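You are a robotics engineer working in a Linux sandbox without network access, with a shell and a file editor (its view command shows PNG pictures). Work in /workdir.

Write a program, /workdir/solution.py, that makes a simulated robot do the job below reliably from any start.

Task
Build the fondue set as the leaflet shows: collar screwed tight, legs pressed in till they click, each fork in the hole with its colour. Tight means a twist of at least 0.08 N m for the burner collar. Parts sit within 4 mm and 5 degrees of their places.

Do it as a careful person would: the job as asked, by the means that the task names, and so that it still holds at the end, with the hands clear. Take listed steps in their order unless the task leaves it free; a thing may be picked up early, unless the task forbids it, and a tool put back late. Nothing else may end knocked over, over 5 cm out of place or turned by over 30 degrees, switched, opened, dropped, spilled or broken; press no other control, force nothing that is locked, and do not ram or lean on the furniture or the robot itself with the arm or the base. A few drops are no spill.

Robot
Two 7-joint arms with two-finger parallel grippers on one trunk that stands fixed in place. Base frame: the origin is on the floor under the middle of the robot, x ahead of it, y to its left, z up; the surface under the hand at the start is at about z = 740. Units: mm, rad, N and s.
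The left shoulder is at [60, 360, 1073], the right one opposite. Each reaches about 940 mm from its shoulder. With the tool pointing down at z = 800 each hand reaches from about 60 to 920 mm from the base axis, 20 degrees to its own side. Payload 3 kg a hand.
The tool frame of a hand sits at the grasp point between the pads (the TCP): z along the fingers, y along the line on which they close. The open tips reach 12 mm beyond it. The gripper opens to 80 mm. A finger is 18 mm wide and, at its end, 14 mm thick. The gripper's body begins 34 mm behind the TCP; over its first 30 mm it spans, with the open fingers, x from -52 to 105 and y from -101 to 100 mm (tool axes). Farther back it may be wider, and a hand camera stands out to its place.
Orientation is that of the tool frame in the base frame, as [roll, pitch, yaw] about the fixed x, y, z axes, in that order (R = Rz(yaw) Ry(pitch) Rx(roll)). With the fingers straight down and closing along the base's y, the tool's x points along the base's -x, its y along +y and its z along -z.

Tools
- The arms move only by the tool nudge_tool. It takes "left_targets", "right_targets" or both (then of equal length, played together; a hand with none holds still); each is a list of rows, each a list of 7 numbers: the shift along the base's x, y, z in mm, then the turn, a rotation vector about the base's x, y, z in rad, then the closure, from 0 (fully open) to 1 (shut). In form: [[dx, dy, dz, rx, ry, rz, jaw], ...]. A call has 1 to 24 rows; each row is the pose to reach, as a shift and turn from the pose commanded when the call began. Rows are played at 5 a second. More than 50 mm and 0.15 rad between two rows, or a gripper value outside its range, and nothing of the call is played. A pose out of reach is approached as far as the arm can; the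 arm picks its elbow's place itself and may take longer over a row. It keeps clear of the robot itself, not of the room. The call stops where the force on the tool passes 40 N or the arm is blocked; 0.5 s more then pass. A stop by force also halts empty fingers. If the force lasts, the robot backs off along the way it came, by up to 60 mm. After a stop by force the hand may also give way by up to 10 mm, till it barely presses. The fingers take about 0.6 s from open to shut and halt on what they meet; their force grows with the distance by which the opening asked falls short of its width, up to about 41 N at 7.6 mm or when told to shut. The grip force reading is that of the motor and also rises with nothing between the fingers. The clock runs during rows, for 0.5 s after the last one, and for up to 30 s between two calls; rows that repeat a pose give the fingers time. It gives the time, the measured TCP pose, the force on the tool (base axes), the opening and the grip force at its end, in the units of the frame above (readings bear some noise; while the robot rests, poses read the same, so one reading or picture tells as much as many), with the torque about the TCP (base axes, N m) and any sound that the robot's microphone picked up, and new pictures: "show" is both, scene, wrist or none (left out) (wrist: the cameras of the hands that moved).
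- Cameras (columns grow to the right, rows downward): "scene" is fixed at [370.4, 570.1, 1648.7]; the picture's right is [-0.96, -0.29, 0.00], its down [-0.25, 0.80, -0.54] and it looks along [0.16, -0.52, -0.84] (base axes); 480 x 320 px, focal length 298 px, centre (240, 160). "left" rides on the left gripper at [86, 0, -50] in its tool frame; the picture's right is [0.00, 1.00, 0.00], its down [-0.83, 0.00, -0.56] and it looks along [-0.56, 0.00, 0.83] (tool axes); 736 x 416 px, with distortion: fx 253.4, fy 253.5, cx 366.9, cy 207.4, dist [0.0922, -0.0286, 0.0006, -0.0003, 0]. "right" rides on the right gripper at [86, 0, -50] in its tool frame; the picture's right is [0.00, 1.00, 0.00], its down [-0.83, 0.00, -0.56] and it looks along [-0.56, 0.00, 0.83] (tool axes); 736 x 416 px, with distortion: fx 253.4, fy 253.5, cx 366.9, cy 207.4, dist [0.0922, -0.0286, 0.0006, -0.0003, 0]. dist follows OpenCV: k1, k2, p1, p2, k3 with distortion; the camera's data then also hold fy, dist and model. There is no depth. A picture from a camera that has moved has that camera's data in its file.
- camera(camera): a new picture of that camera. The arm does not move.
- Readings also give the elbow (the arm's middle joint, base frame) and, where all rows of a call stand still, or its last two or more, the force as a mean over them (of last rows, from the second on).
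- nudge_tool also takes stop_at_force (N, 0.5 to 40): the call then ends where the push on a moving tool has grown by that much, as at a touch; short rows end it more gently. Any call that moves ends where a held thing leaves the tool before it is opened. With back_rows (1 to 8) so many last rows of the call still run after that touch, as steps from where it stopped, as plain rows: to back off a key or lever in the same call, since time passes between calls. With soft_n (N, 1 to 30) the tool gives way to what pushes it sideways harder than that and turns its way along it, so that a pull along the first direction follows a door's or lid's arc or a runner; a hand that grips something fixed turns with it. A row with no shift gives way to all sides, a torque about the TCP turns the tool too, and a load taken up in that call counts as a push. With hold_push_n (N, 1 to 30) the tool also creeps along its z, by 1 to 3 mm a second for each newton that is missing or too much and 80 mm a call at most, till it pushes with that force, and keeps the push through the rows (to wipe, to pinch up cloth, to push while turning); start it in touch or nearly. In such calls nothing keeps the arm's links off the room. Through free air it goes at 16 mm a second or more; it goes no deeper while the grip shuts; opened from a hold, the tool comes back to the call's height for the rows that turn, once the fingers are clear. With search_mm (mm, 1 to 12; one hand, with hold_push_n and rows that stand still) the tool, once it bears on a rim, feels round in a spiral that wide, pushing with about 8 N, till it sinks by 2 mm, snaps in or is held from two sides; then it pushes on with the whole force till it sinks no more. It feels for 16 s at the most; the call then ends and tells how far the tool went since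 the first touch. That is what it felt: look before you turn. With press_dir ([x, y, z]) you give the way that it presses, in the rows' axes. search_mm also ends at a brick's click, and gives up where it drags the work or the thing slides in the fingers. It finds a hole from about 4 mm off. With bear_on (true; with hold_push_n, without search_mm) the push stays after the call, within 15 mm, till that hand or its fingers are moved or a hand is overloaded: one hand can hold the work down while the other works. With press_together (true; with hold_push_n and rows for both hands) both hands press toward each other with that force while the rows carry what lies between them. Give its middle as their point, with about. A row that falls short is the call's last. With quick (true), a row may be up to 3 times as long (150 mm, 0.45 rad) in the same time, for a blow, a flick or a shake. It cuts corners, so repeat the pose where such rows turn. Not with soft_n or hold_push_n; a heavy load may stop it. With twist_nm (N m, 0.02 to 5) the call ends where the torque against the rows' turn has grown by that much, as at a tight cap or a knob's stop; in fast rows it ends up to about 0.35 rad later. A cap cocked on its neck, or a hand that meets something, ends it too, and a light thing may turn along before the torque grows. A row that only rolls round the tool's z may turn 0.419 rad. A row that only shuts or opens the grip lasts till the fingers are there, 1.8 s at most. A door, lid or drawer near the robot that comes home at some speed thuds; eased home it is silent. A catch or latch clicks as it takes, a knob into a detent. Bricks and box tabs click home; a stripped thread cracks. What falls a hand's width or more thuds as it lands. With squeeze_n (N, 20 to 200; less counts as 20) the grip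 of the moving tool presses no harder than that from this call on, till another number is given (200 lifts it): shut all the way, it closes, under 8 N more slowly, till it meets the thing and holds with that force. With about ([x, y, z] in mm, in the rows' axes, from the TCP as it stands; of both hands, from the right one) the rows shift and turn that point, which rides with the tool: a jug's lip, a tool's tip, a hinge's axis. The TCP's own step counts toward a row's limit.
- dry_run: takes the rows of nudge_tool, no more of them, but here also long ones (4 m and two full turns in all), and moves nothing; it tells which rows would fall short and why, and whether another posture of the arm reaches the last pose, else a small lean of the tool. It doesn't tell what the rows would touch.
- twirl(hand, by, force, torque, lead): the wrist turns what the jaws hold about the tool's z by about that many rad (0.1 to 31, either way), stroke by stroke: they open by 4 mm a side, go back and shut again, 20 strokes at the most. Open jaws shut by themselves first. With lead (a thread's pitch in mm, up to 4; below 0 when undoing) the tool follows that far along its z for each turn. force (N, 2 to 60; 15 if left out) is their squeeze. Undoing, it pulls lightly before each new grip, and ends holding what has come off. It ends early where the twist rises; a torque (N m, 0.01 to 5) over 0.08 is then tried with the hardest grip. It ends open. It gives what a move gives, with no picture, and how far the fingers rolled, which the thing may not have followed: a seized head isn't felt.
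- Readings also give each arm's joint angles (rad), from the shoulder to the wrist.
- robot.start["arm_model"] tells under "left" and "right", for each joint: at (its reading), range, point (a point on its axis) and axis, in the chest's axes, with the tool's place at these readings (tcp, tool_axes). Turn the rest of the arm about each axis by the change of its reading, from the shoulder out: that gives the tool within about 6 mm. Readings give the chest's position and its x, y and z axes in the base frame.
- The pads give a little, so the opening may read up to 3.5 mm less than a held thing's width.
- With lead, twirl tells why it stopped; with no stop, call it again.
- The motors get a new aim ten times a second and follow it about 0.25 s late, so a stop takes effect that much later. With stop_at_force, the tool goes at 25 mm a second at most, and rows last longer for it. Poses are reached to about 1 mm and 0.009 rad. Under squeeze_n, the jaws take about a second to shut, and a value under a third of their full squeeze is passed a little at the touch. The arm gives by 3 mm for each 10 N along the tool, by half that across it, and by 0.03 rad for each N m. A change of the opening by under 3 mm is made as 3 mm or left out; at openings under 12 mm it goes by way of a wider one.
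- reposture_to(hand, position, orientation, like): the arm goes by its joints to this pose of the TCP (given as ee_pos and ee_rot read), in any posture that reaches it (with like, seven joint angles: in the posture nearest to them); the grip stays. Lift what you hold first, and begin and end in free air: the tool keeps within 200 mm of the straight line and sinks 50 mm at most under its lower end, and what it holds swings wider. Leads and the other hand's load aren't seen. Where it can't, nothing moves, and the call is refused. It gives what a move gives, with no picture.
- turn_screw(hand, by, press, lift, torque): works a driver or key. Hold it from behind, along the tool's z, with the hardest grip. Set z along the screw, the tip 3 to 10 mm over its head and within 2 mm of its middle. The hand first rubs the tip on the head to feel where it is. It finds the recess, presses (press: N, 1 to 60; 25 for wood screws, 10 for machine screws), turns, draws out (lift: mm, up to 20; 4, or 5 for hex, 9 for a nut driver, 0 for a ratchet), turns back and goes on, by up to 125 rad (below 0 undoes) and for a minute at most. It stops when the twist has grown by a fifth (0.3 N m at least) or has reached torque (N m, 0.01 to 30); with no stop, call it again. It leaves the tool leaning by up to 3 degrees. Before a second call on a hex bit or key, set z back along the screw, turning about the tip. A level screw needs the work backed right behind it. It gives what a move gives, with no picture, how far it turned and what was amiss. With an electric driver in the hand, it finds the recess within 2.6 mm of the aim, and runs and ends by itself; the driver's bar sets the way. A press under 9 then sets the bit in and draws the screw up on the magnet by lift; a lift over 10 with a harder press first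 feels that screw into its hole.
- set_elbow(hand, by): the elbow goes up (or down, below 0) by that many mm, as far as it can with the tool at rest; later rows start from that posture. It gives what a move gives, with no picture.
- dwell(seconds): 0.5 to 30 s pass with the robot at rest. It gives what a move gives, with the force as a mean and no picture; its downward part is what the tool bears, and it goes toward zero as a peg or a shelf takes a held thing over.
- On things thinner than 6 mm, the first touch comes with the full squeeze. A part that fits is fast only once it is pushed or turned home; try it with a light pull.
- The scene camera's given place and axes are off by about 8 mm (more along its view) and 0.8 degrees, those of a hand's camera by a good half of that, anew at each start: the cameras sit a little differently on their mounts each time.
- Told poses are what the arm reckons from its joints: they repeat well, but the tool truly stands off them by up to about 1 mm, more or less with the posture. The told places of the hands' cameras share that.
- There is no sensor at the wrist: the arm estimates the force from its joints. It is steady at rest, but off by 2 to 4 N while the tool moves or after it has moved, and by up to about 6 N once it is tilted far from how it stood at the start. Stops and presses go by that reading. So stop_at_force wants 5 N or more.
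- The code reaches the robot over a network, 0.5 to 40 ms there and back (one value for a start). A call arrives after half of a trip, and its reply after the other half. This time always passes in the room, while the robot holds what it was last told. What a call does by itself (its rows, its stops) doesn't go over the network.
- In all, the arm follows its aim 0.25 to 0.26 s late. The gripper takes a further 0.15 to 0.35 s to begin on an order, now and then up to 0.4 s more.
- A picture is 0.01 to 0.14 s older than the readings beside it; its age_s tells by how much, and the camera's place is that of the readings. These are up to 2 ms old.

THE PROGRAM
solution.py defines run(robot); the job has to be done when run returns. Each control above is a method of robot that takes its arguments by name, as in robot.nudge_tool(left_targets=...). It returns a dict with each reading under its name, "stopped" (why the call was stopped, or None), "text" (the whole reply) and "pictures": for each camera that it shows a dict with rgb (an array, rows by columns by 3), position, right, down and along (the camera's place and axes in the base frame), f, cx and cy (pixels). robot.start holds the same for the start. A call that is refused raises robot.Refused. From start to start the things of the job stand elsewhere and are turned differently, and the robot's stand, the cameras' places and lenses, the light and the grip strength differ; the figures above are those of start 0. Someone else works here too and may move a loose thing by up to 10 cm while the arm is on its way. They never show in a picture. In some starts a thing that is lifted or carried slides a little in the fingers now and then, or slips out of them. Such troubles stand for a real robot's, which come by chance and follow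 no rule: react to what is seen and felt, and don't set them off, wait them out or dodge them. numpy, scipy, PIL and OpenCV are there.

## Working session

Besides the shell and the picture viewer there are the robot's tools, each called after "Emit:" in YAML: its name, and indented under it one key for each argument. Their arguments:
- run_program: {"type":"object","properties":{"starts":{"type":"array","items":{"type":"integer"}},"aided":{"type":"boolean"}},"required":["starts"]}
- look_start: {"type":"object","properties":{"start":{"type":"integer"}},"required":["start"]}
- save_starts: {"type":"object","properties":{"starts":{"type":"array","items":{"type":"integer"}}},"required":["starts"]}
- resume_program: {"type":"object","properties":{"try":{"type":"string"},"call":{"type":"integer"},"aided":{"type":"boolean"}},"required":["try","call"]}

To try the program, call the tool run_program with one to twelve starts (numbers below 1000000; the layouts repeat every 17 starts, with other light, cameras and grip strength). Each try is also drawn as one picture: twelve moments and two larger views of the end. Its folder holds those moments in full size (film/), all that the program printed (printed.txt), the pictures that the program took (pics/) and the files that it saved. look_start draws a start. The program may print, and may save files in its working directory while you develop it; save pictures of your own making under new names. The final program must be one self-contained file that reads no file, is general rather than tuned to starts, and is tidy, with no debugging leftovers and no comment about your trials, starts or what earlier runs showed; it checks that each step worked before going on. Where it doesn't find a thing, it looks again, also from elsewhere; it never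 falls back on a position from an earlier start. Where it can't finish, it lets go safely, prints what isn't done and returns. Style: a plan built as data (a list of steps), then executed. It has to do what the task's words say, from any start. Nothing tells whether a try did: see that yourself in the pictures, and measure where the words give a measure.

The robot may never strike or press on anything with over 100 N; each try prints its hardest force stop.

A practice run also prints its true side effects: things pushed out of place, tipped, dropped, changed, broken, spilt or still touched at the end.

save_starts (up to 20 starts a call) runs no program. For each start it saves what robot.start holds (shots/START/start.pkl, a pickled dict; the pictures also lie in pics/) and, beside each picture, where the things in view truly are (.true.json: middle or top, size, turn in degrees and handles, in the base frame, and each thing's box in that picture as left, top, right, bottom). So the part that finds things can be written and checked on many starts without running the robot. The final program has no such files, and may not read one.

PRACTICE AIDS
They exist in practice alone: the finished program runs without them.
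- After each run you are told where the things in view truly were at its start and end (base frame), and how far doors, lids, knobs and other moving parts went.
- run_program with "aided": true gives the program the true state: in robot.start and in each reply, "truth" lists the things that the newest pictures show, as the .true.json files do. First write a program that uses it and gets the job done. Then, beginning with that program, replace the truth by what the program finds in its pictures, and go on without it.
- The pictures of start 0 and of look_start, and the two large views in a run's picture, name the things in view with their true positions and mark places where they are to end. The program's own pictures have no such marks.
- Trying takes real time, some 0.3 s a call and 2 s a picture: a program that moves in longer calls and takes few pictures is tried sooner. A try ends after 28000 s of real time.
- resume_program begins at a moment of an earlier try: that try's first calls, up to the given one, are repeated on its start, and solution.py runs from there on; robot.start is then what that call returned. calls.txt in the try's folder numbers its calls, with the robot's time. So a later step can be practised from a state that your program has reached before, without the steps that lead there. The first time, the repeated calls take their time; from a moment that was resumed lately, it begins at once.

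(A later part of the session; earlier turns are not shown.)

```bash
cd /workdir; cat src/20_vision.py
```

```text
# -------------------------------------------------------------------------------------------- vision

# Each colour is a box in (brightness, redness, yellowness), all relative to the table's white.
COLOURS = {
    "black": ((0.0, -0.12, -0.15), (0.42, 0.16, 0.22)),
    "dim": ((0.0, -0.12, -0.15), (0.6, 0.16, 0.22)),
    "light": ((0.4, -1, -1), (9, 1, 1)),
    "table": ((0.55, -0.04, -0.04), (9, 0.04, 0.05)),
    "white": ((0.7, -0.04, -0.04), (9, 0.05, 0.08)),
    "beige": ((0.25, -0.03, 0.025), (1.1, 0.06, 0.16)),
    "wood": ((0.35, 0.06, 0.1), (1.3, 0.2, 0.28)),
    "red": ((0.15, 0.27, 0.0), (1.2, 1, 0.36)),
    "yellow": ((0.4, -0.02, 0.22), (1.3, 0.15, 0.6)),
    "green": ((0.15, -1, 0.0), (1.2, -0.06, 0.4)),
    "blue": ((0.15, -1, -1), (1.2, 0.0, -0.1)),
    "purple": ((0.15, 0.07, -1), (1.2, 0.3, -0.04)),
}
COLOUR_BLUR = np.array([0.12, 0.025, 0.025], np.float32)
NEAREST = 35.0      # what is closer to a camera does not show properly


def resemblance(shades, colour):
    low, high = np.array(COLOURS[colour], np.float32)
    outside = np.maximum(np.maximum(low - shades, shades - high), 0) / COLOUR_BLUR
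    return np.exp(-(outside ** 2).sum(-1))


class View:
    """A picture of a hand camera, with the pose of that hand."""

    def __init__(self, picture, tool, mount, hand, robot_skin):
        self.tool, self.mount, self.hand, self.robot_skin = tool, mount, hand, robot_skin
        self.focal = np.array([picture["f"], picture.get("fy", picture["f"])], np.float32)
        self.centre = np.array([picture["cx"], picture["cy"]], np.float32)
        self.lens = [float(k) for k in picture.get("dist", np.zeros(5))]
        self.image = cv2.GaussianBlur(np.asarray(picture["rgb"], np.float32), (0, 0), 0.7)
        self.size = np.array(self.image.shape[1::-1])
        self.veil = None
        self.slack = np.array((0.4, 0.4, 0.4, 0.001, 0.001, 0.001))       # how far the camera may be off

    @property
    def camera(self):
        return self.tool @ self.mount

    @cached_property
    def shades(self):
        bright = self.image.mean(-1)
        tint = np.ptp(self.image, axis=-1) / (bright + 1)
        pale = (bright >= np.percentile(bright, 40)) & (bright > 50)
        pale &= tint <= np.percentile(tint[pale], 25)
        red, green, blue = np.moveaxis(self.image / np.median(self.image[pale], 0), -1, 0)
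        total = red + green + blue
        return np.stack([total / 3, (red - green) / (total + 0.1), ((red + green) / 2 - blue) / (total + 0.1)], -1)

    @cached_property
    def slopes(self):
        """Per pixel: the edge's direction as a doubled angle, scaled by how clear it is, and the slope of brightness."""
        dx, dy = (cv2.Sobel(self.image, cv2.CV_32F, *order) for order in ((1, 0), (0, 1)))
        xx, yy, xy = (cv2.GaussianBlur((a * b).sum(-1), (0, 0), 0.9) for a, b in ((dx, dx), (dy, dy), (dx, dy)))
        power = xx + yy + max(8 * np.median(xx + yy), 1500)
        return np.stack([(xx - yy) / power, 2 * xy / power, dx.sum(-1), dy.sum(-1)], -1)

    def project(self, points):
        """Pixels and depths of points, and which of them lie in the picture."""
        camera = self.camera.astype(points.dtype)
        x, y, depth = np.moveaxis((points - spot(camera)) @ camera[:3, :3], -1, 0)
        x, y = np.clip(np.stack([x, y]) / np.maximum(depth, 1), -2, 2)
        k1, k2, p1, p2, k3 = self.lens
        r2 = x * x + y * y
        gain = 1 + r2 * (k1 + r2 * (k2 + r2 * k3))
        u = (x * gain + 2 * p1 * x * y + p2 * (r2 + 2 * x * x)) * self.focal[0] + self.centre[0]
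        v = (y * gain + 2 * p2 * x * y + p1 * (r2 + 2 * y * y)) * self.focal[1] + self.centre[1]
        inside = (depth > 12) & (r2 < 3) & (u > 1) & (v > 1) & (u < self.size[0] - 2) & (v < self.size[1] - 2)
        return np.stack([u, v], -1), depth, inside

    def sample(self, layer, pixels):
        u, v = (np.clip(pixels[..., k] + 0.5, 0, self.size[k] - 1).astype(np.int32) for k in (0, 1))
        return layer[v, u]

    def hide_behind(self, clutter, allowance):
        """From now on, ignore what lies more than the allowance behind the robot or these surface points."""
        pixels, depth, inside = self.project(np.r_[self.robot_skin, clutter].astype(np.float32))
        self.veil = np.full(self.image.shape[:2], 1e4, np.float32)
        bands = (12, 45, 70, 110, 180, 300, 2000)
        for near, far in zip(bands, bands[1:]):
            chosen = inside & (depth >= near) & (depth < far)
            layer = np.full_like(self.veil, 1e4)
            np.minimum.at(layer, tuple(np.rint(pixels[chosen, ::-1]).astype(int).T), depth[chosen] + allowance)
            width = int(2.5 * self.focal[0] / max(near, 30)) * 2 + 1
            self.veil = np.minimum(self.veil, cv2.erode(layer, np.ones((width, width), np.uint8)))

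    def sight(self, points):
        pixels, depth, inside = self.project(points)
        return pixels, inside & (depth > NEAREST) & (depth < self.sample(self.veil, pixels))

    def trace(self, edges, poses):
        """Where edge points lie at these poses: in space, in the picture, their normals there, and if they show."""
        points, tangents = apply(poses, edges[:, :3]), rotate(poses, edges[:, 3:6])
        to_eye = spot(self.camera).astype(points.dtype) - points
        across, limb = np.cross(tangents, to_eye), edges[:, 9:10]
        ratio = np.minimum(limb / (length(across)[..., None] + 1e-3), 1)
        across = unit(across)
        points = points + limb * (across * np.sqrt(1 - ratio ** 2) + np.cross(across, tangents) * ratio)
        pixels, seen = self.sight(points)
        along = unit(self.project(points + tangents)[0] - pixels)
        seen &= ((rotate(poses, edges[:, 6:9]) * unit(to_eye)).sum(-1) >= 0.2 * length(edges[:, 6:9])) & (ratio[..., 0] < 0.8)
        return points, pixels, np.stack([-along[..., 1], along[..., 0]], -1), seen

    def edge_support(self, edges, poses):
        """For each pose: how clearly the picture bears the visible edges out (0 to 1), and the share that is visible."""
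        _, pixels, normals, seen = self.trace(edges, poses.astype(np.float32))
        cos2, sin2, dx, dy = np.moveaxis(self.sample(self.slopes, pixels), -1, 0)
        nx, ny = np.moveaxis(normals, -1, 0)
        tones = edges[:, 10] * (edges[:, 10] != WIRE)
        support = np.maximum(cos2 * (nx * nx - ny * ny) + 2 * sin2 * nx * ny, 0) * (tones * (nx * dx + ny * dy) >= 0)
        return (support * seen).sum(-1) / (seen.sum(-1) + min(5, 0.05 * len(edges))), seen.mean(-1)

    def colour_at(self, colour, points):
        """How well the colour at points agrees (0 to 1); what cannot be seen counts as fair."""
        pixels, seen = self.sight(points)
        return np.where(seen, resemblance(self.sample(self.shades, pixels), colour), 0.6)

    def find_edges(self, pixels, normals, tones, window):
        """Offsets along the normals to the edges that are really there, and how far each can be trusted."""
        steps = np.arange(-np.ceil(window) - 3.5, np.ceil(window) + 3.6, 0.5)
        probe = pixels[:, None] + steps[:, None] * normals[:, None]
        along = normals[:, None, ::-1] * (1, -1)
        profile = sum(cv2.remap(self.image, (probe + k * along).astype(np.float32), None, cv2.INTER_CUBIC) for k in (-1, 0, 1)) / 3
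        rise, middle = profile[:, 6:-4] - profile[:, 4:-6], profile[:, 5:-5]
        ridge = np.sqrt(np.maximum(((middle - profile[:, :-10]) * (middle - profile[:, 10:])).sum(-1), 0))
        strength = np.where(tones[:, None] == WIRE, ridge, length(rise) * (tones[:, None] * rise.sum(-1) >= 0))
        before, here, after, steps = strength[:, :-2], strength[:, 1:-1], strength[:, 2:], steps[6:-6]
        peaks = np.where((here >= before) & (here > after), here, 0)
        best = np.arange(len(pixels)), np.argmax(np.sqrt(peaks) * np.exp(-0.5 * (steps / window) ** 2), 1)
        fine = 0.25 * (before - after)[best] / np.minimum((before - 2 * here + after)[best], -1e-6)
        return steps[best[1]] + np.clip(fine, -0.5, 0.5), np.clip((peaks[best] - 2) / 10, 0, 1)


def twist(amounts):
    return shift(*np.moveaxis(amounts[..., :3], -1, 0)) @ turn(amounts[..., 3:])


@dataclass
class Guess:
    """A part's supposed pose, and how far it may be off along and about the axes of a frame."""
    kind: Kind
    pose: np.ndarray
    slack: tuple
    frame: np.ndarray = None
    change: np.ndarray = field(default_factory=lambda: np.zeros(6))
    veils: dict = field(default_factory=dict)       # the views that count for it, if not all, and what hides it in each
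    merit: float = None                             # its likeness once it is fitted, unless it is out of sight

    def __post_init__(self):
        self.slack = np.array(self.slack, float)
        if self.frame is None:
            self.frame = shift(*apply(self.pose, [self.kind.middle])[0])

    def changed_by(self, change):
        return self.frame @ twist(change) @ inverse(self.frame) @ self.pose

    @property
    def best(self):
        return self.changed_by(self.change)

    def refuted(self, least):
        return self.merit is not None and self.merit < least


def resting(mm, rad):
    return mm, mm, 0.3, 0.003, 0.003, rad


def home_in(views, guess, rounds=4, count=400):
    """Tries poses all over the guess's slack, then ever closer around the best one."""
    noise = np.random.default_rng(0).standard_normal((rounds, count, 6))
    noise[:, 0] = 0
    edges = guess.kind.edges[::1 + len(guess.kind.edges) // 160]
    for k in range(rounds):
        changes = guess.change + noise[k] * guess.slack * 0.45 ** k
        poses = guess.changed_by(changes)
        supports, shares = np.stack([view.edge_support(edges, poses) for view in views], 1)
        merit = (supports * shares).sum(0) / (shares.sum(0) + 0.05) - 0.004 * ((changes / guess.slack) ** 2).sum(1)
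        guess.change = changes[np.argmax(merit)]


def adjust(views, guesses, windows=(2.5, 1.8, 1.3, 1.0), mount_slack=None):
    """Least squares on the edges, for the guesses and the cameras together.

    Each view may be a little off by itself; with mount_slack the views of a hand share one error. Returns the fitted mounts.
    """
    cameras = [view.hand if mount_slack else view for view in views]
    slots = [len(guesses) + cameras.index(camera) for camera in cameras]
    mounts = [view.mount for view in views]
    state = np.array([guess.change for guess in guesses] + [np.zeros(6)] * len(views))
    stiffness = np.concatenate([guess.slack for guess in guesses] + [mount_slack or view.slack for view in views]) ** -2.0

    def effect(slopes, points, frame_):
        return np.c_[slopes @ frame_[:3, :3], np.cross(points - spot(frame_), slopes) @ frame_[:3, :3]]

    for window in np.repeat(windows, 2):
        normal, pull = np.diag(stiffness), -stiffness * state.ravel()
        for (view, slot), (index, guess) in product(zip(views, slots), enumerate(guesses)):
            if guess.veils and view not in guess.veils:
                continue
            view.veil = guess.veils.get(view, view.veil)
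            *traced, seen = view.trace(guess.kind.edges, guess.best)
            points, pixels, normals = (column[seen] for column in traced)
            if not seen.any():
                continue
            zoom = np.clip(100 / length(points - spot(view.camera)), 1, 4)[:, None]
            offsets, trust = view.find_edges(pixels, normals * zoom, guess.kind.edges[seen, 10], window)
            weights = trust / (1 + (offsets / (0.35 * window)) ** 2)
            slopes = ((view.project(points[:, None] + 0.1 * np.eye(3))[0] - pixels[:, None]) * normals[:, None]).sum(-1) / 0.1 / zoom
            rows = np.zeros((len(points),) + state.shape)
            rows[:, index] = effect(slopes, points, guess.frame @ shift(*guess.change[:3]))
            rows[:, slot] = -effect(slopes, points, view.camera)
            rows = rows.reshape(len(points), -1)
            normal += (rows.T * weights) @ rows
            pull += rows.T @ (weights * offsets)
        state = state + np.linalg.solve(normal, pull).reshape(state.shape)
        for guess, change in zip(guesses, state):
            guess.change = change
        for view, mount, slot in zip(views, mounts, slots):
            view.mount = mount @ twist(state[slot])
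    fitted = [view.mount for view in views]
    for view, mount in zip(views, mounts):
        view.mount = mount
    return fitted


@contextmanager
def remounted(views, mounts):
    """Lets the views have other mounts for a while."""
    former = [view.mount for view in views]
    for view, mount in zip(views, mounts):
        view.mount = mount
    yield
    for view, mount in zip(views, former):
        view.mount = mount


def likeness(views, kind, poses, close=False):
    """How well the views agree with the part at each pose (0 to 1); near and full views count most.

    In close views, with the hand's shadow on it, colour counts for less and a glimpse of the part will do.
    """
    total = weight = seen = 0
    for view in views:
        support, share = view.edge_support(kind.edges, poses)
        colours = [view.colour_at(colour, apply(poses, points)).mean(-1) for colour, points in kind.swatches]
        tint = 0.7 + 0.3 * np.mean(colours, 0) if close else 0.2 + 0.4 * np.mean(colours, 0) + 0.4 * np.min(colours, 0)
        worth = (share * 300 / length(spot(view.camera) - apply(poses, [kind.middle])[..., 0, :])) ** 2
        total, weight, seen = total + worth * support * tint, weight + worth, np.maximum(seen, share)
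    return total / (weight + 1e-9) * np.minimum(1, seen / (0.05 if close else 0.55))


def best_apart(kind, poses, merits, count):
    """Indices of the best poses, leaving out those that lie where a better one does."""
    corners = apply(poses, kind.middle + np.outer((-0.5, 0.5), Z if kind.folds == 0 else X) * kind.radius * (kind.folds < 2))
    left, chosen = np.argsort(-merits), []
    while len(left) and len(chosen) < count:
        chosen.append(left[0])
        left = left[length(corners[left] - corners[left[0]]).max(-1) > 15]
    return chosen


def sweep(view, kind, rest, low, high, count):
    """The likeliest poses of a part that lies like rest within a rectangle, judged from one view."""
    marks = [(colour, point) for colour, points in kind.swatches for point in apply(rest, points)]
    anchor = spot(rest) if kind.hub else marks[0][1]
    gap = 2.5 if kind.hub else max(2.5, kind.radius / 60)
    grid = np.stack(np.meshgrid(*(np.arange(a, b, gap) for a, b in zip(low, high)), anchor[2]), -1).reshape(-1, 3)
    grid = grid[length(grid - spot(view.camera)) < 520].astype(np.float32)
    if kind.hub:
        hub, grid = np.concatenate(kind.outlines[:kind.hub], dtype=np.float32), grid[view.project(grid)[2]]
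        for samples, keep in ((10, 3000), (100, 100)):
            support, share = view.edge_support(hub[::1 + len(hub) // samples], shift(*(grid - anchor).T) @ rest)
            grid = grid[np.argsort(-support * np.minimum(share, 0.6))[:keep]]
    else:
        grid = grid[view.colour_at(marks[0][0], grid) > 0.65]
    swing = kind.swing / kind.folds if kind.folds else np.pi * (lean(rest) > 0.1)
    arm = length(apply(rest, kind.edges[:, :3])[:, :2] - anchor[:2]).max()
    turns = turn(Z, np.linspace(-swing, swing, int(swing * arm / gap) + 1, endpoint=False))
    places, yaws = np.divmod(np.arange(len(grid) * len(turns)), len(turns))
    flaws = np.zeros(len(places))
    for colour, point in marks:
        flaws += 1 - view.colour_at(colour, grid[places] + np.float32(rotate(turns, [point - anchor])[:, 0])[yaws])
        keep = flaws <= max(0.8, np.median(flaws)) if len(flaws) > 15000 else slice(None)
        places, yaws, flaws = places[keep], yaws[keep], flaws[keep]
    poses = shift(*grid[places].T) @ (turns @ shift(*-anchor) @ rest)[yaws]
    on_table = ((spot(poses)[:, :2] > low) & (spot(poses)[:, :2] < high)).all(1)
    poses, colours = poses[on_table], np.maximum(1 - 1.5 * flaws[on_table] / len(marks), 0)
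    if not len(poses):
        return []
    for samples, keep in ((20, 600), (160, 200)):
        support, share = view.edge_support(kind.edges[::1 + len(kind.edges) // samples], poses)
        merits = support * np.minimum(share / 0.4, 1) * colours
        order = np.argsort(-merits)[:keep]
        poses, colours, merits = poses[order], colours[order], merits[order]
    return [poses[k] for k in best_apart(kind, poses, merits, count)]


def search(views, kind, rest, low, high, count):
    """Up to count (likeness, pose) pairs for a part within a rectangle, the best first."""
    poses = np.array([pose for view in views for pose in sweep(view, kind, rest, low, high, count + 1)])
    found = []
    for k in best_apart(kind, poses, likeness(views, kind, poses), count + 3) if len(poses) else ():
        guess = Guess(kind, poses[k], resting(3, 3 / kind.radius))
        near = [view for view in views if view.edge_support(kind.edges, poses[k])[1] > 0.15]
        if near:
            home_in(near, guess, 2, 150)
            adjust(near, [guess], windows=(2, 1.2))
            found.append(guess.best)
    if not found:
        return []
    merits = likeness(views, kind, np.array(found))
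    return [(merits[k], found[k]) for k in best_apart(kind, np.array(found), merits, count)]


def table_outline(views, height):
    """The low and high corner of the table's top, from where its colour shows."""
    xs, ys = np.arange(100.0, 1300, 5), np.arange(-1100.0, 1100, 5)
    grid = np.stack(np.meshgrid(xs, ys, height, indexing="ij"), -1)[:, :, 0]
    votes = np.zeros(grid.shape[:2])
    for view in views:
        pixels, seen = view.sight(grid)
        pale = resemblance(view.sample(view.shades, pixels), "table")
        votes += seen * (pale - 0.4) / length(grid - spot(view.camera)) ** 3
    top = cv2.morphologyEx((votes > 0).astype(np.uint8), cv2.MORPH_OPEN, np.ones((7, 7), np.uint8))
    _, labels, stats, _ = cv2.connectedComponentsWithStats(top)
    top = labels == 1 + np.argmax(stats[1:, cv2.CC_STAT_AREA])
    columns = top[:, top.any(0)]
    front, back = np.percentile(columns.argmax(0), 25), np.percentile(len(xs) - 1 - columns[::-1].argmax(0), 40)
    return np.array([xs[int(front)], ys[top.any(0)][0]]), np.array([xs[int(back)], ys[top.any(0)][-1]])


def calibrate(close, far, board_poses):
    """Fits the board and the cameras' mounts to the close views, from each first guess, and then to the far views too.

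    Returns (likeness, board, mounts).
    """
    def fitted(views, pose, windows):
        guess = Guess(BOARD, pose, (20, 20, 10, 0.001, 0.001, 0.1))
        mounts = adjust(views, [guess], windows, (8, 8, 15, 0.02, 0.02, 0.02))
        with remounted(views, mounts):
            return likeness(views, BOARD, guess.best), guess.best, {view.hand: view.mount for view in views}

    _, pose, mounts = max((fitted(close, pose, (14, 12, 10, 8, 6, 4, 3, 2)) for pose in board_poses), key=lambda result: result[0])
    with remounted(close + far, [mounts[view.hand] for view in close + far]):
        return fitted(close + far, pose, (8, 6, 5, 4, 3, 2, 1.5, 1))
```

```bash
cd /workdir; cat src/30_arm.py src/40_scene.py
```

```text
# ---------------------------------------------------------------------------------------------- arms

FULL_OPENING = 80.0
TRUNK_FRONT = 200.0
GIVE = 0.5          # of the arm under a push, in mm for each N
FINGER = np.concatenate([box_skin((-9, 0, -6), (9, 14, 12), 3.6), box_skin((-10, 2, -34), (10, 14, -10), 5)])
FINGER[:, 1] *= 1 + (12 - FINGER[:, 2]) / 58
PALM = np.concatenate([
    box_skin((-21, -101, -107), (21, 101, -34), 7), box_skin((-22, -95, -140), (22, 95, -107), 12),
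    box_skin((-52, -16, -80), (-21, 16, -36), 6), box_skin((73, -15, -78), (107, 15, -48), 6),
    np.concatenate([box_skin((x, -5, -112 + x / 2), (x + 10, 5, -96 + x / 2)) for x in range(21, 72, 10)])])
# Balls that stand for the arm: a joint, how far back from it along the link, how far aside along its axis, the radius.
LINK_BALLS = np.array([
    (6, 50, 0, 47), (6, 100, 0, 48), (6, 145, 0, 48),
    (5, 0, 0, 56), (5, 0, 45, 56), (5, 0, 82, 53), (5, 60, 70, 52), (5, 120, 60, 52), (5, 180, 35, 58), (5, 240, 5, 60), (5, 300, 0, 60),
    (3, 0, -55, 60), (3, 0, 0, 60), (3, 0, 55, 60), (2, 20, 0, 62), (2, 110, 0, 62), (2, 200, 0, 62)])
LINK_RADII = LINK_BALLS[:, 3].astype(float)
BALL = unit(box_skin((-1, -1, -1), (1, 1, 1), 0.25))


def hand_skin(opening):
    finger = FINGER + (0, opening / 2, 0)
    return np.r_[finger, finger * (1, -1, 1), PALM]


class Arm:
    """One arm: its readings, its kinematics and the calls that move it."""

    def __init__(self, robot, name, readings):
        self.robot, self.name, self.readings = robot, name, readings
        model = robot.start["arm_model"][name]
        chest = shift(*robot.start["chest position"])
        chest[:3, :3] = np.transpose(robot.start["chest axes"])
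        self.points, self.axes = apply(chest, model["point"]), unit(rotate(chest, model["axis"]))
        self.zero, (self.low, self.high) = np.array(model["at"], float), np.transpose(model["range"])
        self.tool_at_zero = chest @ shift(*model["tcp"])
        self.tool_at_zero[:3, :3] = Rotation.from_matrix(chest[:3, :3] @ np.transpose(model["tool_axes"])).as_matrix()
        self.outward = np.sign(self.axes[6] @ self.tool_at_zero[:3, 2])      # the way in which the roll axes point
        self.shoulder = self.points[0]
        self.side = np.sign(self.shoulder[1])
        picture = robot.start["pictures"][name]
        camera = shift(*picture["position"])
        camera[:3, :3] = Rotation.from_matrix(np.transpose([picture[key] for key in ("right", "down", "along")])).as_matrix()
        self.mount = inverse(self.pose) @ camera
        self.jaw = 0.0
        self.held = self.grip = None        # the thing in the hand, and the tool's pose in that thing's frame
        self.least_opening = 0.0            # below this the fingers have lost it
        self.sounds = ""                    # heard since the thing was gripped

    def reading(self, key):
        return np.array(self.readings[f"{self.name}_{key}"], float)

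    @property
    def pose(self):
        pose = shift(*self.reading("ee_pos"))
        pose[:3, :3] = Rotation.from_euler("xyz", self.reading("ee_rot")).as_matrix()
        return pose

    @property
    def joints(self):
        return self.reading("joint angles")

    @property
    def opening(self):
        return float(self.reading("opening"))

    def chain(self, joints):
        """For a stack of postures: a point on each joint's axis, the axes, and the tool's pose."""
        motion, points, axes = np.eye(4), [], []
        for point, axis, angles in zip(self.points, self.axes, (joints - self.zero).T):
            motion = motion @ shift(*point) @ turn(axis, angles) @ shift(*-point)
            points.append(apply(motion, [point])[:, 0])
            axes.append(rotate(motion, [axis])[:, 0])
        return np.stack(points, 1), np.stack(axes, 1), motion @ self.tool_at_zero

    def links(self, joints):
        """Centres of the balls (LINK_RADII) that stand for the arm behind the gripper."""
        points, axes, _ = self.chain(joints)
        joint, back, aside, _ = LINK_BALLS.T
        return points[:, joint] - self.outward * back[:, None] * axes[:, joint - joint % 2] + aside[:, None] * axes[:, joint]

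    def skin(self):
        balls = self.links(self.joints[None])[0, :, None] + LINK_RADII[:, None, None] * BALL
        return np.r_[apply(self.pose, hand_skin(self.opening)), balls.reshape(-1, 3)]

    def track(self, poses, joints, rounds=10):
        """Postures near the given ones for a stack of tool poses, and their leeway to the joints' limits (< 0: out of reach)."""
        low, high = np.maximum(self.low, [-9, -9, -9, 0.5, -9, -9, -9]), self.high
        for k in range(rounds):
            points, axes, tool = self.chain(joints)
            miss = np.c_[(spot(poses) - spot(tool)) / 300, turn_between(tool, poses)][..., None]
            jacobian = np.concatenate([np.cross(axes, spot(tool)[:, None] - points) / 300, axes], -1).swapaxes(1, 2)
            ease = 0.5 * (np.exp((low - joints) / 0.3) - np.exp((joints - high) / 0.3)) - joints * (0, 0, 0.25, 0, 0.02, 0, 0)
            ease = (np.clip(ease, -0.3, 0.3) * (k < rounds - 4))[..., None]
            gram = jacobian @ jacobian.swapaxes(1, 2) + 1e-3 * np.eye(6)
            step = (ease + jacobian.swapaxes(1, 2) @ np.linalg.solve(gram, miss - jacobian @ ease))[..., 0]
            joints = np.clip(joints + step / np.maximum(1, length(step) / 0.6)[:, None], low - 0.3, high + 0.3)
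        return joints, np.where(length(miss[..., 0]) < 0.01, np.minimum(joints - low, high - joints).min(1), -1)

    def solve(self, poses):
        """The easiest posture for each of a stack of tool poses, and its leeway."""
        away = spot(poses) - 150 * poses[:, :3, 2] - self.shoulder
        best, leeway = np.zeros((len(poses), 7)), np.full(len(poses), -2.0)
        for roll in (0.0, 1.5, -1.5):
            todo = np.flatnonzero((leeway < 0.3) & (length(away) < 825) & ((roll == 0) | (poses[:, 2, 2] > -0.9)))
            if not len(todo):
                continue
            joints = np.tile([0.0, 0.2, 0.0, 1.9, roll, 0.9, (self.low[6] + self.high[6]) / 2], (len(todo), 1))
            joints[:, 0] = np.arctan2(away[todo, 1], away[todo, 0]) * self.outward
            joints[:, 6] += heading(inverse(self.chain(joints)[2]) @ poses[todo]) * self.outward
            joints, found = self.track(poses[todo], joints, 20)
            better = found > leeway[todo] + 0.1
            best[todo[better]], leeway[todo[better]] = joints[better], found[better]
        return best, leeway

    def finds_held_at(self, pose):
        self.held.pose, self.grip = pose, inverse(pose) @ self.pose

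    def rows(self, poses, jaw=None):
        start = self.pose
        closure = np.full(len(poses), self.jaw if jaw is None else jaw)
        return np.c_[spot(poses) - spot(start), turn_between(start, poses), closure].tolist()

    def call(self, control, **arguments):
        try:
            reply = getattr(self.robot, control)(**arguments)
        except self.robot.Refused as refusal:
            raise Refusal(f"the {self.name} arm declined: {refusal}") from refusal
        self.readings.update(reply)
        self.sounds += str(reply.get("heard", ""))
        if self.held:
            self.held.pose = self.pose @ inverse(self.grip)
            if self.jaw == 1 and self.opening < self.least_opening:
                self.held.lost, self.held = True, None
                raise Trouble("it slipped out of the fingers")
        if "leant on" in reply["text"]:
            raise Trouble(f"the {self.name} arm touched something")
        return reply

    def play(self, poses, **options):
        """Moves through the poses, one row each unless that is too long; returns the reply of the last call made."""
        poses = np.concatenate([glide(start, end, 46, eased=False) for start, end in zip([self.pose, *poses], poses)])
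        for some in np.array_split(poses, -(-len(poses) // 21)):
            reply = self.call("nudge_tool", **{f"{self.name}_targets": self.rows(some)}, **options)
            if reply["stopped"] or length(spot(self.pose) - spot(some[-1])) > 15:
                break
        return reply

    def is_at(self, pose, mm, rad):
        return length(spot(self.pose) - spot(pose)) < mm and length(turn_between(self.pose, pose)) < rad

    def reaches(self, poses, mm, rad):
        """Moves through free air; tells whether the hand has come that close to the last pose."""
        stopped = self.play(poses)["stopped"]
        if stopped:
            raise Trouble(f"the {self.name} arm was stopped: {stopped}")
        return self.is_at(poses[-1], mm, rad)

    def move(self, goal, pace=25.0):
        """Moves along a straight line and makes sure that the hand has arrived."""
        if not any(self.reaches(np.r_[glide(self.pose, goal, pace), [goal]], mm, rad) for mm, rad in ((2.5, 0.025), (6, 0.05))):
            raise Trouble(f"the {self.name} arm fell short")

    def feel(self, goal, force=8.0, pace=4.0):
        """Moves slowly toward the goal; tells whether something was met."""
        return bool(self.play(glide(self.pose, goal, pace, eased=False), stop_at_force=force)["stopped"])

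    def stay(self, rows, **options):
        return self.call("nudge_tool", **{f"{self.name}_targets": [[0, 0, 0, 0, 0, 0, self.jaw]] * rows}, **options)

    def ease_off(self):
        """Takes back a downward push."""
        for _ in range(3):
            push = self.reading("ft_force")[2]
            if push > 4:
                self.play(raised(self.pose, GIVE * push * np.array([0.5, 1, 1])))

    def set_opening(self, opening, **options):
        self.jaw = float(np.clip(1 - opening / FULL_OPENING, 0, 1))
        return self.stay(3, **options)

    def take_posture(self, joints):
        """Moves the elbow while the tool stays about where it is; the arm may decline."""
        with suppress(Refusal):
            self.call("reposture_to", hand=self.name, position=self.reading("ee_pos").tolist(),
                      orientation=self.reading("ee_rot").tolist(), like=joints.tolist())


def paced(distance, angle, pace, eased=True):
    """Shares of a way, one for each row, such that no row is longer than pace."""
    count = int(np.ceil(max(distance / pace, angle / (0.003 * max(pace, 20)), 1e-3))) + 2 * eased
    middles = np.arange(count) + 0.5
    steps = np.minimum(1, np.minimum(middles, count - middles) / 2) if eased else np.ones(count)
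    return np.cumsum(steps) / steps.sum()


def glide(start, goal, pace, eased=True):
    """Rows along the straight line between two poses."""
    offset, rotation = spot(goal) - spot(start), turn_between(start, goal)
    shares = paced(length(offset), length(rotation), pace, eased)
    return shift(*(spot(start) + shares[:, None] * offset).T) @ turn(rotation, shares) @ shift(*-spot(start)) @ start


# --------------------------------------------------------------------------------------------- scene

@dataclass(eq=False)
class Thing:
    kind: Kind
    pose: np.ndarray
    seat: np.ndarray = None         # once it is built in: its pose in the board's frame
    lost: bool = False              # it has fallen or been moved, and pose is only where it last was
    doubts: int = 0                 # how often a close look has failed to make it out
    tried: list = field(default_factory=list)       # the arms and grips that have gone for it

    @property
    def cloud(self):
        return apply(self.pose, self.kind.skin)

    @property
    def centre(self):
        return apply(self.pose, [self.kind.middle])[0]


class Scene:
    """The robot, the table and what is known of the things on it."""

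    def __init__(self, robot):
        readings = dict(robot.start)
        self.robot = robot
        self.arms = [Arm(robot, name, readings) for name in ("left", "right")]
        self.level = TABLE_LEVEL
        self.floor = TABLE_LEVEL + 130      # the hands stay above this until the things are known
        self.low, self.high = np.array([300.0, -690.0]), np.array([900.0, 700.0])
        self.things, self.board = [], None

    def partner(self, arm):
        return self.arms[arm is self.arms[0]]

    def built(self, *kinds):
        names = [kind.name for kind in kinds]
        return [thing for thing in self.things if thing.seat is not None and (not kinds or thing.kind.name in names)]

    def loose(self, kind):
        return [thing for thing in self.things if thing.seat is None and thing.kind is kind]

    def others(self, *things):
        return [thing for thing in self.things if thing not in things and (thing.seat is not None or not thing.lost)]

    def place_board(self, pose):
        for thing in self.built():
            thing.pose = pose @ thing.seat

    def set_seat(self, thing, seat):
        """Notes that a thing is built in, or with None that it is not. The board's edges under built things do not show."""
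        thing.seat, bare = seat, np.ones(len(BOARD.edges), bool)
        for part in self.built()[1:]:
            bare &= cKDTree(apply(part.seat, part.kind.skin)).query(BOARD.edges[:, :3])[0] > 5
        self.board.kind = replace(BOARD, outlines=[BOARD.edges[bare]], hub=0)
        self.place_board(self.board.pose)

    def look(self, arm):
        picture = self.robot.camera(camera=arm.name)["pictures"][arm.name]
        skin = np.concatenate([each.skin() for each in self.arms])
        return View(picture, arm.pose, arm.mount, arm.name, skin[length(skin - spot(arm.pose @ arm.mount)) > 45])

    def expose(self, views, *things, allowance=10.0):
        """Prepares views for a look at these things: all the others may hide them."""
        clutter = np.concatenate([np.zeros((0, 3))] + [thing.cloud for thing in self.others(*things)])
        for view in views:
            view.hide_behind(clutter, allowance)

    def fit(self, views, guess, *things):
        """Improves and judges a guess about these things, if enough of them shows; returns the guess."""
        self.expose(views, *things)
        if max(view.edge_support(guess.kind.edges, guess.pose)[1] for view in views) >= 0.05:
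            guess.veils = {view: view.veil for view in views}
            home_in(views, guess)
            with remounted(views, adjust(views, [guess])):
                guess.merit = likeness(views, guess.kind, guess.best, close=True)
        return guess


class Room:
    """What one arm has to keep clear of."""

    def __init__(self, scene, arm, things, mind_partner=True):
        self.scene, self.arm = scene, arm
        self.trees = [(cKDTree(np.concatenate([thing.cloud for thing in things])), 0)] if things else []
        if mind_partner:
            self.trees.append((cKDTree(scene.partner(arm).skin()), 45))

    def distances(self, points, far):
        """From each point to the table, the walls beside and behind it and the things, but far at the most."""
        x, y, z = np.moveaxis(points, -1, 0)
        gaps = np.minimum(np.minimum(z - self.scene.floor, far), np.minimum(y - self.scene.low[1], self.scene.high[0] - x))
        for tree, berth in self.trees:
            near = ((points > tree.mins - far - berth) & (points < tree.maxes + far + berth)).all(-1)
            gaps[near] = np.minimum(gaps[near], tree.query(points[near], distance_upper_bound=far + berth)[0] - berth)
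        return gaps

    def gaps(self, poses, joints, skin, far):
        """The least clearance of the hand's skin and of the arm at each pose."""
        points = apply(poses, skin)
        hand = np.minimum(self.distances(points, far), points[..., 0] - TRUNK_FRONT).min(-1)
        links = self.distances(self.arm.links(joints), far + 80) - LINK_RADII - 9
        return np.minimum(hand, links.min(-1))


# -------------------------------------------------------------------------------------------- travel

def moving_skin(arm):
    skin = hand_skin(arm.opening)[::2]
    return np.r_[skin, apply(inverse(arm.grip), arm.held.kind.skin)] if arm.held else skin


def crossing(arm, start, start_joints, end, end_joints, pace, straight):
    """Rows that turn the tool as the joints would, on a straight line or else on the joints' own arc."""
    offset = spot(end) - spot(start)
    swing = max(np.abs(end_joints - start_joints).max(), length(turn_between(start, end)))
    shares = np.r_[0, paced(1.3 * length(offset), 1.2 * swing, pace)][:, None]
    joints = start_joints + shares * (end_joints - start_joints)
    poses = arm.chain(joints)[2]
    errors = [np.r_[spot(want) - spot(got), turn_between(got, want)] for want, got in ((start, poses[0]), (end, poses[-1]))]
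    errors = (1 - shares) * errors[0] + shares * errors[1]
    places = spot(start) + shares * offset if straight else spot(poses) + errors[:, :3]
    poses = turn(errors[:, 3:]) @ poses
    poses[:, :3, 3] = places
    return poses[1:], joints[1:]


def route(room, goal, posture):
    """The lowest way up, across and down to a goal that keeps its distance: poses, and a posture for each."""
    arm = room.arm
    start, skin = arm.pose, moving_skin(arm)
    margin, pace = (20, 28) if arm.held else (35, 44)
    ends, postures = np.array([start, goal]), np.array([arm.joints, posture])
    allowed = np.minimum(room.gaps(ends, postures, skin, 10), 10) - 2
    best, widest = None, 6
    heights = spot(ends)[:, 2]
    sags = (1, 0.5, 0) if arm.held and np.ptp(heights) > 60 else (0,)
    for rise, sag, (straight, pull) in product((0, 30, 65, 110, 170, 240), sags, ((True, 0), (False, 0), (False, 0.15))):
        vias = ends.copy()
        vias[:, :2, 3] += pull * (arm.shoulder[:2] + (420, 0) - spot(ends)[:, :2])
        vias[:, 2, 3] = heights.max() + rise + sag * (heights - heights.max())
        tops, leeway = arm.track(vias, postures)
        if leeway.min() < 0.02:
            continue
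        up, down = glide(start, vias[0], pace), glide(vias[1], goal, pace)
        rising, sinking = np.linspace(postures[0], tops[0], len(up)), np.linspace(tops[1], posture, len(down))
        across, joints = crossing(arm, vias[0], tops[0], vias[1], tops[1], pace, straight)
        joints, leeway = arm.track(across, joints)
        gap = room.gaps(across, joints, skin, margin).min() if leeway.min() >= 0.02 else 0
        if gap > widest and (np.array([room.gaps(*way, skin, 10).min() for way in ((up, rising), (down, sinking))]) >= allowed).all():
            best, widest = (np.r_[up, across, down], np.r_[rising, joints, sinking]), gap
            if gap >= margin - 1:
                break
    if best is None:
        raise Trouble(f"the {arm.name} arm finds no way")
    return best


def mend_posture(room, planned):
    """Brings the elbow back to where it was planned, if there is room for the swing that this gives the tool."""
    arm, skin = room.arm, moving_skin(room.arm)
    planned = arm.track(arm.pose[None], planned[None], 4)[0][0]
    if np.abs(arm.joints - planned).max() > 0.25:
        points = apply(arm.chain(np.linspace(arm.joints, planned, 7))[2], skin)
        if length(points - points[0]).max() < room.gaps(arm.pose[None], arm.joints[None], skin, 45)[0] - 8:
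            arm.take_posture(planned)
    return np.abs(arm.joints - planned).max() < 0.5


def travel(scene, arm, goal, posture=None):
    """Takes the hand, with what it holds, to a pose in free air. Where the arm strays from the plan, it plans anew."""
    if posture is None:
        posture = arm.solve(goal[None])[0][0]
    room = Room(scene, arm, scene.others(arm.held))
    for _ in range(4):
        poses, postures = route(room, goal, posture)
        swing = np.cumsum(np.abs(np.diff(postures, axis=0)).max(1))
        *stretches, last = np.array_split(np.arange(len(poses)), np.searchsorted(swing, np.arange(0.6, swing[-1] - 0.15, 0.6)) + 1)
        if all(arm.reaches(poses[rows], 12, 0.1) and mend_posture(room, postures[rows[-1]]) for rows in stretches if len(rows)):
            if arm.reaches(np.r_[poses[last], [goal]], 12, 0.1):
                break
    if length(spot(goal) - spot(arm.pose)) > 20:
        raise Trouble(f"the {arm.name} arm fell short")
    mend_posture(room, posture)
    if not arm.is_at(goal, 2.5, 0.025):
        arm.move(goal, 10)


def park(scene, arm):
    home = shift(370, max(620 * arm.side, scene.low[1] + 190), scene.level + 360) @ DOWN
    if length(spot(arm.pose) - spot(home)) > 20:
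        travel(scene, arm, home)


def from_eye(arm, eyes, azimuths, tilts):
    """Tool poses that put the camera at the eyes; at tilt 0 the fingers point down, below 0 the camera looks up more."""
    return shift(*np.moveaxis(np.asarray(eyes, float), -1, 0)) @ turn(Z, azimuths) @ turn(Y, tilts) @ DOWN @ shift(*-spot(arm.mount))


def look_at(scene, arm, point, earlier=(), distances=(150, 210, 280, 360), elevation=0.6):
    """A view of a point from as near as the arm can get, if possible at right angles to the earlier views."""
    azimuth, slope, distance = (grid.ravel() for grid in np.meshgrid(np.arange(24) * np.pi / 12, (0.4, 0.6, 0.85, 1.15), distances))
    sights = np.c_[np.cos(slope) * np.cos(azimuth), np.cos(slope) * np.sin(azimuth), -np.sin(slope)]
    eyes = point - distance[:, None] * sights
    room = Room(scene, arm, scene.others(arm.held))
    rays = point - np.linspace(45, distance, 50).T[..., None] * sights[:, None]
    costs = distance / 200 + np.abs(slope - elevation) + 5.0 * (room.distances(rays, 9).min(-1) < 9)
    for view in earlier:
        costs += 2.5 * (unit(sights[:, :2]) @ unit((point - spot(view.camera))[:2])) ** 2
    index, swing, tilt = (grid.ravel() for grid in np.meshgrid(np.arange(len(eyes)), (0, 0.6, -0.6), (0.2, 0, -0.35, -0.7)))
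    tools = from_eye(arm, eyes[index], azimuth[index] + swing, tilt)
    x, y, depth = (sights[index, None] @ (tools @ arm.mount)[:, :3, :3])[:, 0].T
    costs = costs[index] + 0.4 * np.abs(swing) + 0.3 * np.abs(tilt) + 0.5 * np.abs(y / depth)
    framed = (np.abs(x) < 0.9 * depth) & (y > -0.5 * depth) & (y < 0.25 * depth) & (length(spot(tools) - arm.shoulder) < 950)
    order = np.flatnonzero(framed)[np.argsort(costs[framed])]
    for some in np.array_split(order, len(order) // 60 + 1):
        joints, leeway = arm.solve(tools[some])
        for tool, posture in zip(tools[some][leeway > 0.2], joints[leeway > 0.2]):
            if room.gaps(tool[None], posture[None], moving_skin(arm), 25)[0] >= 25:
                with suppress(Trouble):
                    travel(scene, arm, tool, posture)
                    return scene.look(arm)
    raise Refusal(f"the {arm.name} camera cannot get a view")


# -------------------------------------------------------------------------------------------- survey

ABSENT = 0.2        # a part with less likeness than this is not there
LIKELY = 0.3        # the least likeness that is worth a closer look
PRESENT = 0.42      # the least likeness, in close views, of a part that is where it should be
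SURE = 0.5          # the likeness at which a part that is searched for needs no second look
INVENTORY = [(POT, 1), (RING, 1), (RAIL, 1), (BOWL, 3), (LEAFLET, 1), (LEG_BLOCK, 1), *((kind, 1) for kind in FORKS.values()),
             (CUP, 1), (BURNER, 1), (COLLAR, 1), (SNUFFER, 1)]


def nearest_arm(scene, point):
    arm = min(scene.arms, key=lambda each: length(point - each.shoulder))
    park(scene, scene.partner(arm))
    return arm


def sweep_table(scene, aside=0):
    """Views of the whole table."""
    views = []
    for arm, (inner, outer) in zip(scene.arms, ((90, 400), (-200, -540))):
        park(scene, scene.partner(arm))
        for x, y, tilt in ((430, inner, 0.25), (590, inner, 0.03), (590, outer, 0.03), (430, outer, 0.25)):
            eye = x + abs(aside) / 2, max(y + aside, scene.low[1] + 150), scene.level + 315
            travel(scene, arm, from_eye(arm, eye, 0, tilt))
            views.append(scene.look(arm))
    scene.expose(views)
    return views


def calibrate_cameras(scene, rough, far):
    """Looks at the board from all sides with both cameras; tells whether the views agree on it."""
    views = []
    for arm in scene.arms[::-1]:
        park(scene, scene.partner(arm))
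        target = spot(rough) + (-20, 40 * arm.side, 0)
        azimuth = np.arctan2(*(target - arm.shoulder)[1::-1])
        for swing, tilt, distance in ((0, -0.35, 280), (-1.2, 0, 250), (0, 0.3, 250), (1.2, 0, 250)):
            tool = from_eye(arm, target, azimuth + swing * arm.side, tilt)
            tool = shift(*-distance * (tool @ arm.mount)[:3, 2]) @ tool
            tool = raised(tool, max(0, scene.floor + 35 - spot(tool)[2]))
            if arm.solve(tool[None])[1][0] > 0.1:
                travel(scene, arm, tool)
                views.append(scene.look(arm))
    scene.expose(views)
    merit, pose, mounts = calibrate(views, far, [rough, rough @ turn(Z, np.pi)])
    if merit > 0.45:
        for arm in scene.arms:
            arm.mount = mounts[arm.name]
        scene.board = Thing(BOARD, pose, np.eye(4))
        scene.things.append(scene.board)
        scene.level = spot(pose)[2] - BOARD_TOP
    return scene.board is not None


def find(scene, views, kind, count):
    """The poses of count parts of a kind; where the views leave doubt, it takes closer ones and adds them."""
    rest, low, high = shift(z=scene.level) @ kind.rests[0], scene.low + (5, 30), scene.high - 30
    for attempt in range(3):
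        scene.expose(views)
        found = search(views, kind, rest, low, high, count + 1)
        merits = [merit for merit, _ in found] + [0] * (count + 1)
        if merits[count - 1] > max(SURE - 0.06 * attempt, merits[count] * (1.1 - 0.05 * attempt)):
            return [pose for _, pose in found[:count]]
        for merit, pose in found[count - 1:] if merits[count - 1] > LIKELY else ():
            if merit > merits[count - 1] - 0.1:
                point = apply(pose, [kind.middle])[0]
                views.append(look_at(scene, nearest_arm(scene, point), point, views[-1:] * attempt, (250, 320, 400), 1.0))
        if merits[count - 1] <= LIKELY:
            views += sweep_table(scene, (70, -70, 35)[attempt])
    raise Trouble(f"the {kind.name} cannot be found")


def survey(scene):
    """Calibrates the cameras and finds everything on the table."""
    for aside in (0, 70, -70):
        views = sweep_table(scene, aside)
        low, high = table_outline(views, scene.level)
        if any(calibrate_cameras(scene, pose, views) for _, pose in search(views, BOARD, shift(z=scene.level + BOARD_TOP), low, high, 2)):
            break
    else:
        raise Trouble("the board cannot be found")
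    for view in views:
        view.mount = next(arm.mount for arm in scene.arms if arm.name == view.hand)
    scene.low, scene.high = table_outline(views, scene.level)
    for kind, count in INVENTORY:
        for pose in find(scene, views, kind, count):
            scene.things.append(Thing(kind, pose))
            if kind is LEG_BLOCK:
                scene.things += [Thing(LEG, pose @ hole) for hole in BLOCK_HOLES]
    racks = np.array([scene.loose(kind)[0].pose for kind in FORKS.values()]) @ inverse(FORK_IN_RACK)
    scene.things.append(Thing(FORK_RACK, shift(*np.median(spot(racks), 0)) @ turn(Z, np.median(heading(racks)))))
    scene.floor = scene.level
```

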